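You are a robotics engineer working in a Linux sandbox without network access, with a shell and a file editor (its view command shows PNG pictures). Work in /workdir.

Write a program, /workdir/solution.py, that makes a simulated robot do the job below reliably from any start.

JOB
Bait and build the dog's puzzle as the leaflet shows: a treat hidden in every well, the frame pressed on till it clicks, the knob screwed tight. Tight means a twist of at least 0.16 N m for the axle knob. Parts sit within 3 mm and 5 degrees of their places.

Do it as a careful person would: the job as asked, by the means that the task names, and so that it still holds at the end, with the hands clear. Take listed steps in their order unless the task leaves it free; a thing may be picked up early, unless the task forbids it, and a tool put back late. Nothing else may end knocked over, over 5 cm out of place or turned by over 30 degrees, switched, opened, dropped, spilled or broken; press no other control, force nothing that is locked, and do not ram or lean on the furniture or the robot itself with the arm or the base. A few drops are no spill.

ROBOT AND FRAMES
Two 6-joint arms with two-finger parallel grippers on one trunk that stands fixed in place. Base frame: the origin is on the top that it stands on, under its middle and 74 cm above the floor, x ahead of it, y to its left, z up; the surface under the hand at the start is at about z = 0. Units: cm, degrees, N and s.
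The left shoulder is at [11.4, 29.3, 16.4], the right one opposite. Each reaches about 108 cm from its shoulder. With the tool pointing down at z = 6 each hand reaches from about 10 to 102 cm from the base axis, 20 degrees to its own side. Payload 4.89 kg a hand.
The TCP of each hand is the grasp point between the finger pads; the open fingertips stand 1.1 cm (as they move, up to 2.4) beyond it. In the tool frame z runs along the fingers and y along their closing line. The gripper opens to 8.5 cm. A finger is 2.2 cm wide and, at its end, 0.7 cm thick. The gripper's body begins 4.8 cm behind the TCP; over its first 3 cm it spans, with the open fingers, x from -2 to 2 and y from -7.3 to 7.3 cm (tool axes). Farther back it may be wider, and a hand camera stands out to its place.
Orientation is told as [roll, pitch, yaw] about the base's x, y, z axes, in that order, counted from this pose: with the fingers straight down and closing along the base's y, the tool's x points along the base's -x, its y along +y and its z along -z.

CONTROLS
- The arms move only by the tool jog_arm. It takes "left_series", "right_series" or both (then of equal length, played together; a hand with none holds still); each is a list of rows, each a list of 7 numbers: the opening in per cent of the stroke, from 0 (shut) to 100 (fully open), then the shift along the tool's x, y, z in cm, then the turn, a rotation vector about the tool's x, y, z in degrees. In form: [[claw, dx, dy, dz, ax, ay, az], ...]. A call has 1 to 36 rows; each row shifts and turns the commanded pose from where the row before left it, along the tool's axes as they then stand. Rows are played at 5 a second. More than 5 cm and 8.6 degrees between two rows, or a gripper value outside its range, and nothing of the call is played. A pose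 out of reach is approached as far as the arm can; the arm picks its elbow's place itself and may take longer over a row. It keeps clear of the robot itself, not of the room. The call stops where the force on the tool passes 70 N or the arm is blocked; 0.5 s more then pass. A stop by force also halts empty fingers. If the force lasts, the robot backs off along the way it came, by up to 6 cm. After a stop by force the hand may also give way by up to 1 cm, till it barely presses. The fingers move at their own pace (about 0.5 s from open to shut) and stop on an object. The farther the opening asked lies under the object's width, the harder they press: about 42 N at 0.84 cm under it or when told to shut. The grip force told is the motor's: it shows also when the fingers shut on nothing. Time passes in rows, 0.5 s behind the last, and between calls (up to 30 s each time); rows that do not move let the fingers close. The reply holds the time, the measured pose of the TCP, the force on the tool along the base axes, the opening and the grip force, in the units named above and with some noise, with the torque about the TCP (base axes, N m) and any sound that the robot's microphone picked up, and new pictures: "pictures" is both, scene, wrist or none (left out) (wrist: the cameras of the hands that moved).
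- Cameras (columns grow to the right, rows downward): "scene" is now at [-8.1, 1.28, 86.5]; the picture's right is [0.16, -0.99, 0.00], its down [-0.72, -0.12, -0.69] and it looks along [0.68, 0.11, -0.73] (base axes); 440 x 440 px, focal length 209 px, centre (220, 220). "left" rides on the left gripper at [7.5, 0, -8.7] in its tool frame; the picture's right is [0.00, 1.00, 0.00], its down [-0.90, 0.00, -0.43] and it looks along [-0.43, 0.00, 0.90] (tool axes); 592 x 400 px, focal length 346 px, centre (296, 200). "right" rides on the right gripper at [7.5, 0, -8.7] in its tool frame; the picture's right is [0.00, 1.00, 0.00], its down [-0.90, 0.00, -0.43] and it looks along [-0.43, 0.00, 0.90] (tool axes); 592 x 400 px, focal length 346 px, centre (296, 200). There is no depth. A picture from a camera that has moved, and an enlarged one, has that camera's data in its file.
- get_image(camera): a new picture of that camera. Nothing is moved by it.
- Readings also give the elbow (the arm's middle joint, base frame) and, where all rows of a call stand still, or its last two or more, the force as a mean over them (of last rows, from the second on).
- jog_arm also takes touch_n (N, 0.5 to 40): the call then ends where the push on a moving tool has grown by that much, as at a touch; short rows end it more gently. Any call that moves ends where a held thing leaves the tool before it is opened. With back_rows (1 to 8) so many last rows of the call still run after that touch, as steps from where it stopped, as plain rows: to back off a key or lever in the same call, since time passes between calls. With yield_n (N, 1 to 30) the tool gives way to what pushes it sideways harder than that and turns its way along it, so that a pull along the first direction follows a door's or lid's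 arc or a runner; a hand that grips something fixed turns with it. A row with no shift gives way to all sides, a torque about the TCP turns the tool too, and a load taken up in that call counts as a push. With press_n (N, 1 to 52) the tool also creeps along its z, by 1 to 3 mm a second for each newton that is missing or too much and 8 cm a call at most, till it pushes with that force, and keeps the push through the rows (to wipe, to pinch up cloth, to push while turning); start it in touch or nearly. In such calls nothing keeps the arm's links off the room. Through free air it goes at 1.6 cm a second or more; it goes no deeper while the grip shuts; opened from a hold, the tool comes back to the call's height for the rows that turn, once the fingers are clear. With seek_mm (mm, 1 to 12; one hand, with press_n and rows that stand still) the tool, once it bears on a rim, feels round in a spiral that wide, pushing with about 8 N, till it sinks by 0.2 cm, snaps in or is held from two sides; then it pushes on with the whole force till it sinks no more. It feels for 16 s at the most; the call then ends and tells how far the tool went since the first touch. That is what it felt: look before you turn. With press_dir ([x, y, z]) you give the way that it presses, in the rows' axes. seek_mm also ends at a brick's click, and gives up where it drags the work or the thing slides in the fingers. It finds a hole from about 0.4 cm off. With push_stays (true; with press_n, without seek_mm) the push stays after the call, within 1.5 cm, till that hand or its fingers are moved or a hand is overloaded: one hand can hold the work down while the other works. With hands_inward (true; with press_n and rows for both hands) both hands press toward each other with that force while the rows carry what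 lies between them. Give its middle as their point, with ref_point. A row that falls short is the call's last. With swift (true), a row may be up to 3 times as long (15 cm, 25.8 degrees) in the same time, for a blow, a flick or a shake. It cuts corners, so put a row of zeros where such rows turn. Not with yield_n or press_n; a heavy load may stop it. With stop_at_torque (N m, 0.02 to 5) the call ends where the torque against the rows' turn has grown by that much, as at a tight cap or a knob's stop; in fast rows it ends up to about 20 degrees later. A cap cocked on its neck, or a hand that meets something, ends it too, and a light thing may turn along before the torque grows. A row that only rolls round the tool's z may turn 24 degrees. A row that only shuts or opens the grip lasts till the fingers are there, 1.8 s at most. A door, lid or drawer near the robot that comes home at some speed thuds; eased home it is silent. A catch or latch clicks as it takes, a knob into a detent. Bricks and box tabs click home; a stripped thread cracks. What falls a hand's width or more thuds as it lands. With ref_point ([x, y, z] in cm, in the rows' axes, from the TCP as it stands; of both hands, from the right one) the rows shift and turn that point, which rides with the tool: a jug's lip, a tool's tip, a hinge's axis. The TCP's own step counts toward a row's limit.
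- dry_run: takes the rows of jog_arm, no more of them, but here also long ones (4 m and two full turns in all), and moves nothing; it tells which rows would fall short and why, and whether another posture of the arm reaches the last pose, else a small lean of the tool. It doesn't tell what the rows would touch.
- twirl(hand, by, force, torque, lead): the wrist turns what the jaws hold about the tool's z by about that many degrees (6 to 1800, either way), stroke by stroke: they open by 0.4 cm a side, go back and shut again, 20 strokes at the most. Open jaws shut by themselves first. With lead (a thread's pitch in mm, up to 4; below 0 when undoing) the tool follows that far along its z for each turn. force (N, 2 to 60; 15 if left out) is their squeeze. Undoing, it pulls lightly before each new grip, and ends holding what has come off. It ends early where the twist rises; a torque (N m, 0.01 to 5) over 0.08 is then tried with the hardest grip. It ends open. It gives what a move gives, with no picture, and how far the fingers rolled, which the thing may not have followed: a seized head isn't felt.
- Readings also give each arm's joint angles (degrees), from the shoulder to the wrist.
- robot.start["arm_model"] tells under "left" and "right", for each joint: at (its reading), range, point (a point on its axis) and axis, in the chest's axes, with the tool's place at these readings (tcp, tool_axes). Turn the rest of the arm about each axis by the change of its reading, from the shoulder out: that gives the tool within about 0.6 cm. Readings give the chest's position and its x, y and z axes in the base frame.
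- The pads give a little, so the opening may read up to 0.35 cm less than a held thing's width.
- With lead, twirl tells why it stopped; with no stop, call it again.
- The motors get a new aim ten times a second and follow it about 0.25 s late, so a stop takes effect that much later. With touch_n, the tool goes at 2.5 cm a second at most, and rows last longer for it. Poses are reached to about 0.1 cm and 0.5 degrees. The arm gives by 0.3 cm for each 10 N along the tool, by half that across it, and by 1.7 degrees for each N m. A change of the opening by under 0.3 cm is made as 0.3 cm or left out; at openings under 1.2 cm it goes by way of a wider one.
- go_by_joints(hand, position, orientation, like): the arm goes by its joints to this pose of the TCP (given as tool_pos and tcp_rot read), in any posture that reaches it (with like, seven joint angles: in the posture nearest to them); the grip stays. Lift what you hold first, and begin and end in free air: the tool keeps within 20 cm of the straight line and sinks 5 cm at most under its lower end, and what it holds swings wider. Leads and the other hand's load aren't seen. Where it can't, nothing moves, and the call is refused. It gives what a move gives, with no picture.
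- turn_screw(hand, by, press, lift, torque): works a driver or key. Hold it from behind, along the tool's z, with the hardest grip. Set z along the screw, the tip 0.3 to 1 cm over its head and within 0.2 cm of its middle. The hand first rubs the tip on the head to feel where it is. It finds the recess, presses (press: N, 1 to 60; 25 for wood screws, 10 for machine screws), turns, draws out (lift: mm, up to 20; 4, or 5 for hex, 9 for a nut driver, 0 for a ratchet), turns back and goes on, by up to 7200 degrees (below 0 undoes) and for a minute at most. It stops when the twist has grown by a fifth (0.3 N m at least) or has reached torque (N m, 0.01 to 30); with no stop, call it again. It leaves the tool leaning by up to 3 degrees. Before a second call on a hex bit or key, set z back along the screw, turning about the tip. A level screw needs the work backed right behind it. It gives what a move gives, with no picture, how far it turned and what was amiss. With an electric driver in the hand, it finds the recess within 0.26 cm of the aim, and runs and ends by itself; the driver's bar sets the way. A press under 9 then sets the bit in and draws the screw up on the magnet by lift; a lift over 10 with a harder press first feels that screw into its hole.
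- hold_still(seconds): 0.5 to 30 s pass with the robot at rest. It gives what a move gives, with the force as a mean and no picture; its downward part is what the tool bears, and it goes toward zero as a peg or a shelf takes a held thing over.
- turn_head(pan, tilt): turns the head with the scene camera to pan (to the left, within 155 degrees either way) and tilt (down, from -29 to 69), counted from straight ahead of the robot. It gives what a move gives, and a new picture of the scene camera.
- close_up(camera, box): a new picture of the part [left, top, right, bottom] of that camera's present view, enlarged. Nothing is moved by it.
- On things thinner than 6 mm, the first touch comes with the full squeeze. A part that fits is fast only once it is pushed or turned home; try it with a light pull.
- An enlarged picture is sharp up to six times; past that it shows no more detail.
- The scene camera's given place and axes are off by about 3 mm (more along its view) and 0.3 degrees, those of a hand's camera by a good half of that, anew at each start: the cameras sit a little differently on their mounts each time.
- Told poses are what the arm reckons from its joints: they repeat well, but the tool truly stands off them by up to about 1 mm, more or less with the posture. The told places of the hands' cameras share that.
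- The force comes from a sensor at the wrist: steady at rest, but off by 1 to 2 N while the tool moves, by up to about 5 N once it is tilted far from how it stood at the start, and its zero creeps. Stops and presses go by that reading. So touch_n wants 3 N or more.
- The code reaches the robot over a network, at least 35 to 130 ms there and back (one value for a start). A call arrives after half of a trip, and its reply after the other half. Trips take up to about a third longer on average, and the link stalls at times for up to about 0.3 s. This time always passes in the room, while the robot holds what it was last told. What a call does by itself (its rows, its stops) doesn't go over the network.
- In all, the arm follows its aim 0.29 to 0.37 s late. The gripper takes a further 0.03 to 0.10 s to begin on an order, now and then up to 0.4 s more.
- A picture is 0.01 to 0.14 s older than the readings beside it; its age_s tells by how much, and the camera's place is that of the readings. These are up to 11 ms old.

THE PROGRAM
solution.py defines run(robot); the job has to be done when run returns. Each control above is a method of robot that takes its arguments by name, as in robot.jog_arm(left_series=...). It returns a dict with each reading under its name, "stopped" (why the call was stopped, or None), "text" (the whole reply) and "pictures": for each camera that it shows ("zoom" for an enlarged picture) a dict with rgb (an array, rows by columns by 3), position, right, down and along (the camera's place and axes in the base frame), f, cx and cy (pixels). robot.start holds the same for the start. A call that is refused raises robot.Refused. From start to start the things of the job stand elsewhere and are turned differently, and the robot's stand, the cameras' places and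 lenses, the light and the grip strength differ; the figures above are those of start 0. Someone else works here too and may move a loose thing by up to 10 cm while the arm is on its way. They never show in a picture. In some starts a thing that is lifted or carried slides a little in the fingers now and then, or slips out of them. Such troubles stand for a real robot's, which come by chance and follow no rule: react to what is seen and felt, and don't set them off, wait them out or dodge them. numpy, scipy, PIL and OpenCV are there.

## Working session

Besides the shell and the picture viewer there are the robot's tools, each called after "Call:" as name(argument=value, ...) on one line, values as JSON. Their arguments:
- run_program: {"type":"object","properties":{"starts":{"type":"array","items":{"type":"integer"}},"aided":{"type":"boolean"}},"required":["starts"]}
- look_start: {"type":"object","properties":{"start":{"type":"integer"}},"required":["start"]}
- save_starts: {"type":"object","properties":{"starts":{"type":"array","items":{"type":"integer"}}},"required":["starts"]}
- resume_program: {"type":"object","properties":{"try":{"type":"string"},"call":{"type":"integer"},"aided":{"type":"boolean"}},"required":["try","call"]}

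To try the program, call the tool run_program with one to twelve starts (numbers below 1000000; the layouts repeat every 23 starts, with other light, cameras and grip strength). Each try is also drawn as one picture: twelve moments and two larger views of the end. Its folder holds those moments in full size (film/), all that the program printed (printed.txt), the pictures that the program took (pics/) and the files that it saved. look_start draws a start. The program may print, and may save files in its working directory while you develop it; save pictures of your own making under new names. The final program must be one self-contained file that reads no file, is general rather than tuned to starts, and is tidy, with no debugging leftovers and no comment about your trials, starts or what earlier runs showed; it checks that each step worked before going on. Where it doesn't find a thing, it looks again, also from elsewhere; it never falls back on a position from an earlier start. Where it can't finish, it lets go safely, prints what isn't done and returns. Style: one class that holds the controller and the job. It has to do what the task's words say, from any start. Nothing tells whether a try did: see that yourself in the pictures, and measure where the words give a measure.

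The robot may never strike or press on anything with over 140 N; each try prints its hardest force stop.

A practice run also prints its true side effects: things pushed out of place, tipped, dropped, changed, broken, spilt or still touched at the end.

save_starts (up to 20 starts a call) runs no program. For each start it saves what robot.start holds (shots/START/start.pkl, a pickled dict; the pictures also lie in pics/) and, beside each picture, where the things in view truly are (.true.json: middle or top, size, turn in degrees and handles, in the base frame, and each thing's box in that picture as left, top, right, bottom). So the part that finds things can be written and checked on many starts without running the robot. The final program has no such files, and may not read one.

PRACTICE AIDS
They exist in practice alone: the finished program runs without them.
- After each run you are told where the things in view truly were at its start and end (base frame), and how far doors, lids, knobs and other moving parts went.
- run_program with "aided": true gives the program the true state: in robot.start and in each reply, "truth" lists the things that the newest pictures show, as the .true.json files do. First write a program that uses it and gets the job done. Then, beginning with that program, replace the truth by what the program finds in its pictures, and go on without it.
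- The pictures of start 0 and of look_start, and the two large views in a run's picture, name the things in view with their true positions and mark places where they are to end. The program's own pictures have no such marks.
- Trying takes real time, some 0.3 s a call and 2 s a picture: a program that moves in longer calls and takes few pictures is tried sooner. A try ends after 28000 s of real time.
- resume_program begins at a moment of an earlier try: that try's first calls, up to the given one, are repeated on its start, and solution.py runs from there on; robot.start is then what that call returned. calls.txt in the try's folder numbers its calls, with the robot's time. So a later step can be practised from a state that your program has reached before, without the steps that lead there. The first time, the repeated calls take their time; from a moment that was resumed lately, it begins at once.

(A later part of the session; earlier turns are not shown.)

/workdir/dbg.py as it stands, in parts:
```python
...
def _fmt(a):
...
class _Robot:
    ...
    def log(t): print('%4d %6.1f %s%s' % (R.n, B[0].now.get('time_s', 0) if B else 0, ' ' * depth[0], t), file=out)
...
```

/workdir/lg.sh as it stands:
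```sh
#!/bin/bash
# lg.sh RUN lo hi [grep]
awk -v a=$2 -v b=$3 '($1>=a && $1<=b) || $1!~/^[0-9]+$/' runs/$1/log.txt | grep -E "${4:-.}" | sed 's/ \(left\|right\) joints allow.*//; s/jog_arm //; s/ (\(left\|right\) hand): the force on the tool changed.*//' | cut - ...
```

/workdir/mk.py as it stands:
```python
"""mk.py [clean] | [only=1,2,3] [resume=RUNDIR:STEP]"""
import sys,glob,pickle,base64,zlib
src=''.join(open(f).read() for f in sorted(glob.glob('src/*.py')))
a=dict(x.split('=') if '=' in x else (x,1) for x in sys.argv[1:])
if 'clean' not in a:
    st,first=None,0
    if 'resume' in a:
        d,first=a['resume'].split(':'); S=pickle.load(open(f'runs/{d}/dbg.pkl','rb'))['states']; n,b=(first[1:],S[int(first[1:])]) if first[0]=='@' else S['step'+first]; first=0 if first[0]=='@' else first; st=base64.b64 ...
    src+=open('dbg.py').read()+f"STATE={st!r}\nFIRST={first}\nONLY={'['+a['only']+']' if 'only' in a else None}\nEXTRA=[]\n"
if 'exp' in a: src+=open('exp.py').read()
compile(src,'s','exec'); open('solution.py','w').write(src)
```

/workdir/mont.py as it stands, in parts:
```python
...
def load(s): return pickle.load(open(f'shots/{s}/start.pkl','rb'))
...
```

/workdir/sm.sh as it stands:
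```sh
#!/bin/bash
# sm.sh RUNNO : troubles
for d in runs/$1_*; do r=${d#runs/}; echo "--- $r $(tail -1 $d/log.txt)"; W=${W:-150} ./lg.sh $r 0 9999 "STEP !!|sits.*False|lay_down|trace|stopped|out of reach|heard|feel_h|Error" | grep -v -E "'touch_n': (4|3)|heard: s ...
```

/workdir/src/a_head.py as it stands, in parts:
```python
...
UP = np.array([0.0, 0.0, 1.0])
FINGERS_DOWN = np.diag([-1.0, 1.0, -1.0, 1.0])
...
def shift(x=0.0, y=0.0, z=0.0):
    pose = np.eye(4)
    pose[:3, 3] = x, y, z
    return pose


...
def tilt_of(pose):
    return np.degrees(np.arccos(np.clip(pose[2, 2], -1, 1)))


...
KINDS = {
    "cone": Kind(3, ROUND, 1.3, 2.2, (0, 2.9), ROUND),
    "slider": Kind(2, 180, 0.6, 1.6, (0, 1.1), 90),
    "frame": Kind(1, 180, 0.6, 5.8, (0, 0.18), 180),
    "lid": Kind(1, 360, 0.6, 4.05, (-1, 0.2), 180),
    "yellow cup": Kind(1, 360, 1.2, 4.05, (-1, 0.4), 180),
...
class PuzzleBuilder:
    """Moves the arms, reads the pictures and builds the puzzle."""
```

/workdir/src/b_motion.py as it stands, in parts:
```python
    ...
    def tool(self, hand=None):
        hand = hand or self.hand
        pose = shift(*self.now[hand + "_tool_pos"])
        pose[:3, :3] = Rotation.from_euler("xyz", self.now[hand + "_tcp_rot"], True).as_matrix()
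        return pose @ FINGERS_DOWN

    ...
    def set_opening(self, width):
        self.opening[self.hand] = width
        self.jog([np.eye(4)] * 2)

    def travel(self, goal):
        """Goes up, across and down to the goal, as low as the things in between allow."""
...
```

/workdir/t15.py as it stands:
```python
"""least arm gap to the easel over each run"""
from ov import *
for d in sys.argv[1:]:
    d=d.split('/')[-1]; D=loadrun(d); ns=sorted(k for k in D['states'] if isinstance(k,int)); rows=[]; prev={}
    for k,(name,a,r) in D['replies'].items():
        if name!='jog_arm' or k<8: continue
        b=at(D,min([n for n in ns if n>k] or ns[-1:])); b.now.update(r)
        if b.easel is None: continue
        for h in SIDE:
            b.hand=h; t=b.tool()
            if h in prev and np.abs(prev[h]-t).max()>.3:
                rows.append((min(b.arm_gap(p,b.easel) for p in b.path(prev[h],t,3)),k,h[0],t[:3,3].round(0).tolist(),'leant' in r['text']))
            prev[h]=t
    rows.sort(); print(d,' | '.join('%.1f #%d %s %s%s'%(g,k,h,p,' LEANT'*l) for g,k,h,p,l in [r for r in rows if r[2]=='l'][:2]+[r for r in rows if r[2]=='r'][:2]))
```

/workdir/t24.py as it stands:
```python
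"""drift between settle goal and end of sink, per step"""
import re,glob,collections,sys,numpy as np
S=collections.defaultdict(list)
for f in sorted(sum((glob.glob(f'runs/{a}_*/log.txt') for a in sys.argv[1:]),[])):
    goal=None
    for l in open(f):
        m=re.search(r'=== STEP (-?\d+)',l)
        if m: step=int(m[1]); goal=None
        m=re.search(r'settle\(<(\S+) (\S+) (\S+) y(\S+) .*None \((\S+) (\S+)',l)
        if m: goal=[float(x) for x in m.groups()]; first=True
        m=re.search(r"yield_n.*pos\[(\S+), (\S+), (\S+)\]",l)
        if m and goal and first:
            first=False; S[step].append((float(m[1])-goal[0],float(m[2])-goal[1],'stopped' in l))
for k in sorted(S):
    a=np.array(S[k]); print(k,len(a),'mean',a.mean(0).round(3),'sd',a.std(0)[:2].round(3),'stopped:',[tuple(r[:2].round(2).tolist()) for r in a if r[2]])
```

Call:
run_program(starts=[27,44,49,51,52,55])

```text
start 27: the program ran to its end; ended at 1272 s after 940 calls; force stops 0; side effects: none; picture: runs/022_start27/film.png
truly, at the start (base frame, cm): swivel cup middle [46.8, -28.7, 2.0], turned -89.0 degrees; swivel cup middle [38.8, -17.5, 2.0], turned 90.0 degrees; swivel lid middle [38.8, -9.5, 1.5], turned 90.0 degrees; lock pin middle [50.5, -10.5, 5.1], turned 90.0 degrees; puzzle slider middle [28.8, 44.2, 2.0], turned -132.0 degrees; puzzle slider middle [44.5, 46.5, 2.4], turned 90.0 degrees; hiding cone middle [36.0, 34.0, 3.3], turned 90.0 degrees; hiding cone middle [41.7, 40.4, 3.3], turned -178.0 degrees; hiding cone middle [29.7, 52.6, 3.0], turned -151.0 degrees; round dog treat middle [48.0, 33.6, 1.6], turned -167.0 degrees; round dog treat middle [52.5, 39.0, 1.6], turned 90.0 degrees; round dog treat middle [43.5, 52.8, 1.6], turned -132.0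 degrees; round dog treat middle [58.1, 12.5, 1.6], turned -6.0 degrees; round dog treat middle [58.8, 39.3, 1.6], turned 90.0 degrees; round dog treat middle [47.2, 38.3, 1.6], turned 53.0 degrees; axle knob middle [56.5, -29.4, 2.1], turned 87.0 degrees
truly, at the end (base frame, cm): swivel cup middle [43.2, 4.0, 4.2], turned 89.0 degrees; swivel cup middle [43.2, 4.0, 6.2], turned 89.0 degrees; swivel lid middle [43.2, 4.0, 7.7], turned 89.0 degrees; lock pin middle [43.0, 4.0, 6.3], turned 119.0 degrees; puzzle slider middle [49.8, 12.9, 4.6], turned -91.0 degrees; puzzle slider middle [39.8, 13.0, 4.6], turned 89.0 degrees; hiding cone middle [50.6, 21.1, 4.8], turned 60.0 degrees; hiding cone middle [45.0, 23.8, 4.8], turned 152.0 degrees; hiding cone middle [39.1, 21.2, 4.8], turned 177.0 degrees; round dog treat middle [46.1, 3.9, 6.4], turned -1.0 degrees; round dog treat middle [46.1, 4.0, 4.4], turned -79.0 degrees; axle knob middle [39.5, 4.0, 10.2], turned -10.0 degrees; slider frame middle [44.8, 12.9, 4.4], turned 89.0 degrees; dog puzzle base middle [44.8, 12.9, 5.7], turned 89.0 degrees; dog puzzle leaflet middle [17.1, 0.8, 13.3], turned 91.0 degrees; baiting board middle [48.0, 13.0, 1.6], turned 90.0 degrees

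start 44: the program ran to its end; ended at 1268 s after 954 calls; force stops 0; side effects: none; picture: runs/022_start44/film.png
truly, at the start (base frame, cm): swivel cup middle [45.9, -35.6, 1.9], turned -11.0 degrees; swivel cup middle [60.8, -37.4, 1.0], turned 87.0 degrees; swivel lid middle [43.8, -14.5, 1.5], turned 90.0 degrees; lock pin middle [55.5, -15.5, 5.1], turned 90.0 degrees; puzzle slider middle [34.3, 35.6, 2.0], turned 98.0 degrees; puzzle slider middle [49.5, 41.5, 2.4], turned 90.0 degrees; hiding cone middle [41.0, 29.0, 3.3], turned 90.0 degrees; hiding cone middle [49.0, 32.2, 3.3], turned 52.0 degrees; round dog treat middle [68.3, 8.1, 1.6], turned 82.0 degrees; round dog treat middle [57.8, 46.0, 1.6], turned 90.0 degrees; round dog treat middle [57.9, 28.7, 1.6], turned 64.0 degrees; round dog treat middle [63.8, 34.3, 1.6], turned 90.0 degrees; round dog treat middle [64.4, 40.3, 1.6], turned 90.0 degrees; round dog treat middle [66.5, 49.2, 1.6], turned -85.0 degrees; axle knob middle [51.9, -24.8, 2.1], turned 84.0 degrees; slider frame middle [64.5, -22.0, 1.5], turned 180.0 degrees
truly, at the end (base frame, cm): swivel cup middle [48.5, -1.1, 4.2], turned 89.0 degrees; swivel cup middle [48.5, -1.1, 6.2], turned 89.0 degrees; swivel lid middle [48.5, -1.1, 7.7], turned 89.0 degrees; spacer ring middle [44.7, -1.0, 8.6], turned -83.0 degrees; lock pin middle [48.2, -1.1, 6.3], turned 105.0 degrees; puzzle slider middle [44.9, 8.0, 4.6], turned 90.0 degrees; puzzle slider middle [54.9, 7.9, 4.6], turned 90.0 degrees; hiding cone middle [55.7, 16.2, 4.8], turned 75.0 degrees; hiding cone middle [50.0, 18.7, 4.8], turned 37.0 degrees; hiding cone middle [44.2, 16.1, 4.8], turned 125.0 degrees; round dog treat middle [51.4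, -1.1, 6.4], turned -132.0 degrees; axle knob middle [44.7, -1.0, 10.2], turned 43.0 degrees; slider frame middle [49.9, 8.0, 4.4], turned 90.0 degrees; dog puzzle leaflet middle [22.6, 0.1, 13.3], turned 84.0 degrees; dog puzzle base middle [49.9, 8.0, 5.7], turned 90.0 degrees

start 49: the program ran to its end; ended at 1315 s after 917 calls; force stops 0; side effects: none; picture: runs/022_start49/film.png
truly, at the start (base frame, cm): swivel cup middle [46.8, -37.6, 1.5], turned 110.0 degrees; swivel cup middle [42.1, -22.3, 2.0], turned 105.0 degrees; swivel lid middle [43.8, -14.5, 1.5], turned 90.0 degrees; spacer ring middle [62.0, -34.4, 1.4], turned 87.0 degrees; lock pin middle [55.5, -15.5, 5.1], turned 90.0 degrees; puzzle slider middle [34.5, 34.9, 2.0], turned -175.0 degrees; puzzle slider middle [51.2, 47.6, 2.4], turned 81.0 degrees; hiding cone middle [34.7, 21.3, 2.9], turned 72.0 degrees; hiding cone middle [41.0, 37.2, 3.3], turned 90.0 degrees; hiding cone middle [42.5, 43.6, 3.3], turned -24.0 degrees; round dog treat middle [48.3, 29.8, 1.6], turned -86.0 degrees; round dog treat middle [51.5, 36.3, 1.6], turned 79.0 degrees; round dog treat middle [49.3, 41.9, 1.6], turned 117.0 degrees; round dog treat middle [57.8, 46.0, 1.6], turned 90.0 degrees; round dog treat middle [69.9, 29.4, 1.6], turned 4.0 degrees; round dog treat middle [63.8, 34.3, 1.6], turned 90.0 degrees
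truly, at the end (base frame, cm): swivel cup middle [48.4, -1.0, 4.2], turned 89.0 degrees; swivel cup middle [48.4, -1.1, 6.2], turned 89.0 degrees; swivel lid middle [48.4, -1.1, 7.7], turned 89.0 degrees; spacer ring middle [44.7, -1.0, 8.6], turned 116.0 degrees; lock pin middle [48.1, -1.0, 6.3], turned 105.0 degrees; puzzle slider middle [44.9, 8.0, 4.6], turned 89.0 degrees; puzzle slider middle [54.9, 8.0, 4.6], turned 90.0 degrees; hiding cone middle [55.7, 16.1, 4.8], turned 57.0 degrees; hiding cone middle [49.9, 18.8, 4.8], turned 60.0 degrees; hiding cone middle [44.1, 16.2, 4.8], turned -69.0 degrees; round dog treat middle [51.4, -1.0, 6.4], turned -32.0 degrees; axle knob middle [44.6, -1.0, 10.2], turned 161.0 degrees; slider frame middle [49.9, 8.0, 4.4], turned 90.0 degrees; dog puzzle leaflet middle [19.1, 4.6, 13.3], turned 88.0 degrees; dog puzzle base middle [49.9, 8.0, 5.7], turned 90.0 degrees

start 51: the program ran to its end; ended at 1293 s after 956 calls; force stops 0; side effects: none; picture: runs/022_start51/film.png
truly, at the start (base frame, cm): swivel cup middle [47.3, -32.7, 2.0], turned -140.0 degrees; swivel cup middle [43.8, -22.5, 2.0], turned 90.0 degrees; swivel lid middle [39.7, -15.3, 1.5], turned 80.0 degrees; spacer ring middle [60.1, -35.6, 1.1], turned 17.0 degrees; lock pin middle [55.5, -15.5, 5.1], turned 90.0 degrees; puzzle slider middle [51.1, 36.7, 2.4], turned -12.0 degrees; puzzle slider middle [49.0, 46.7, 2.4], turned -40.0 degrees; hiding cone middle [43.4, 31.4, 3.3], turned -124.0 degrees; hiding cone middle [39.1, 47.4, 3.3], turned -74.0 degrees; hiding cone middle [33.6, 35.3, 2.8], turned -161.0 degrees; round dog treat middle [60.4, 28.3, 1.6], turned -29.0 degrees; round dog treat middle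 [56.4, 48.6, 1.6], turned -128.0 degrees; round dog treat middle [57.2, 40.0, 1.6], turned 90.0 degrees; round dog treat middle [61.6, 48.5, 1.6], turned 156.0 degrees; round dog treat middle [51.8, 29.1, 1.6], turned -100.0 degrees; round dog treat middle [63.8, 34.3, 1.6], turned 90.0 degrees
truly, at the end (base frame, cm): swivel cup middle [48.5, -1.0, 4.2], turned 89.0 degrees; swivel cup middle [48.5, -1.0, 6.2], turned 89.0 degrees; swivel lid middle [48.5, -1.0, 7.7], turned 89.0 degrees; spacer ring middle [44.7, -0.9, 8.6], turned 142.0 degrees; lock pin middle [48.2, -1.0, 6.3], turned 105.0 degrees; puzzle slider middle [44.9, 8.0, 4.6], turned -90.0 degrees; puzzle slider middle [54.9, 7.9, 4.6], turned -90.0 degrees; hiding cone middle [55.8, 16.2, 4.8], turned -124.0 degrees; hiding cone middle [44.2, 16.1, 4.8], turned -118.0 degrees; hiding cone middle [50.0, 18.8, 4.8], turned 173.0 degrees; round dog treat middle [51.4, -1.0, 6.4], turned -179.0 degrees; axle knob middle [44.7, -1.0, 10.2], turned -175.0 degrees; slider frame middle [49.9, 8.0, 4.4], turned 90.0 degrees; dog puzzle leaflet middle [18.6, -0.4, 13.3], turned 89.0 degrees; dog puzzle base middle [49.9, 8.0, 5.7], turned 90.0 degrees

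start 52: the program ran to its end; ended at 1219 s after 868 calls; force stops 0; side effects: none; picture: runs/022_start52/film.png
truly, at the start (base frame, cm): swivel cup middle [38.6, -47.5, 1.7], turned -170.0 degrees; swivel cup middle [43.8, -32.5, 2.0], turned 90.0 degrees; swivel lid middle [43.8, -24.5, 1.5], turned 90.0 degrees; spacer ring middle [63.1, -44.0, 1.4], turned -103.0 degrees; lock pin middle [55.5, -25.5, 5.1], turned 90.0 degrees; puzzle slider middle [47.8, 22.0, 2.4], turned -161.0 degrees; puzzle slider middle [50.3, 29.8, 2.4], turned -124.0 degrees; hiding cone middle [41.0, 19.0, 3.3], turned 90.0 degrees; hiding cone middle [33.6, 27.5, 2.8], turned -127.0 degrees; hiding cone middle [37.5, 35.1, 3.3], turned -55.0 degrees; round dog treat middle [51.0, 15.7, 1.6], turned 48.0 degrees; round dog treat middle [48.0, 36.8, 1.6], turned 78.0 degrees; round dog treat middle [57.2, 30.0, 1.6], turned 90.0 degrees; round dog treat middle [59.0, 38.8, 1.6], turned -68.0 degrees; round dog treat middle [59.1, 17.9, 1.6], turned -28.0 degrees; round dog treat middle [63.8, 24.3, 1.6], turned 90.0 degrees
truly, at the end (base frame, cm): swivel cup middle [48.3, -11.0, 4.2], turned 89.0 degrees; swivel cup middle [48.3, -11.0, 6.2], turned 89.0 degrees; swivel lid middle [48.3, -11.0, 7.7], turned 89.0 degrees; spacer ring middle [44.6, -11.0, 8.6], turned -58.0 degrees; lock pin middle [48.0, -11.0, 6.3], turned 104.0 degrees; puzzle slider middle [44.9, -1.9, 4.6], turned -91.0 degrees; puzzle slider middle [54.9, -2.1, 4.6], turned -91.0 degrees; hiding cone middle [55.8, 6.1, 4.8], turned 74.0 degrees; hiding cone middle [50.0, 8.8, 4.8], turned -144.0 degrees; hiding cone middle [44.2, 6.3, 4.8], turned -102.0 degrees; round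 dog treat middle [51.3, -11.1, 6.4], turned -19.0 degrees; axle knob middle [44.6, -10.9, 10.2], turned -107.0 degrees; slider frame middle [49.9, -2.0, 4.4], turned -91.0 degrees; dog puzzle leaflet middle [18.4, 3.6, 13.3], turned 89.0 degrees

start 55: the program ran to its end; ended at 1224 s after 916 calls; force stops 0; side effects: none; picture: runs/022_start55/film.png
truly, at the start (base frame, cm): swivel cup middle [46.8, -34.0, 2.0], turned 133.0 degrees; swivel cup middle [45.7, -22.2, 2.0], turned 75.0 degrees; swivel lid middle [43.8, -14.5, 1.5], turned 90.0 degrees; lock pin middle [55.5, -15.5, 5.1], turned 90.0 degrees; puzzle slider middle [51.1, 31.8, 2.4], turned -80.0 degrees; puzzle slider middle [49.5, 41.5, 2.4], turned 90.0 degrees; hiding cone middle [41.6, 30.2, 3.3], turned 98.0 degrees; hiding cone middle [36.1, 39.4, 3.3], turned 169.0 degrees; hiding cone middle [36.5, 47.0, 3.3], turned 92.0 degrees; round dog treat middle [48.8, 26.6, 1.6], turned -87.0 degrees; round dog treat middle [57.5, 34.0, 1.6], turned 90.0 degrees; round dog treat middle [56.4, 48.5, 1.6], turned 95.0 degrees; round dog treat middle [47.6, 47.8, 1.6], turned 24.0 degrees; round dog treat middle [66.1, 50.7, 1.6], turned 146.0 degrees; round dog treat middle [63.8, 34.3, 1.6], turned 90.0 degrees; round dog treat middle [64.4, 40.3, 1.6], turned 90.0 degrees
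truly, at the end (base frame, cm): swivel cup middle [48.4, -1.1, 4.2], turned 90.0 degrees; swivel cup middle [48.4, -1.1, 6.2], turned 90.0 degrees; swivel lid middle [48.4, -1.1, 7.7], turned 90.0 degrees; spacer ring middle [44.7, -1.0, 8.6], turned -127.0 degrees; lock pin middle [48.1, -1.0, 6.3], turned 105.0 degrees; puzzle slider middle [44.9, 7.9, 4.6], turned -90.0 degrees; puzzle slider middle [54.9, 7.9, 4.6], turned 90.0 degrees; hiding cone middle [55.8, 16.2, 4.8], turned 83.0 degrees; hiding cone middle [50.0, 18.8, 4.8], turned 154.0 degrees; hiding cone middle [44.2, 16.2, 4.8], turned 47.0 degrees; round dog treat middle [51.5, -1.0, 6.4], turned 41.0 degrees; axle knob middle [44.7, -1.0, 10.2], turned -30.0 degrees; slider frame middle [49.9, 7.9, 4.4], turned 90.0 degrees; dog puzzle leaflet middle [18.7, 0.1, 13.3], turned 91.0 degrees; dog puzzle base middle [49.9, 7.9, 5.7], turned 90.0 degrees
```

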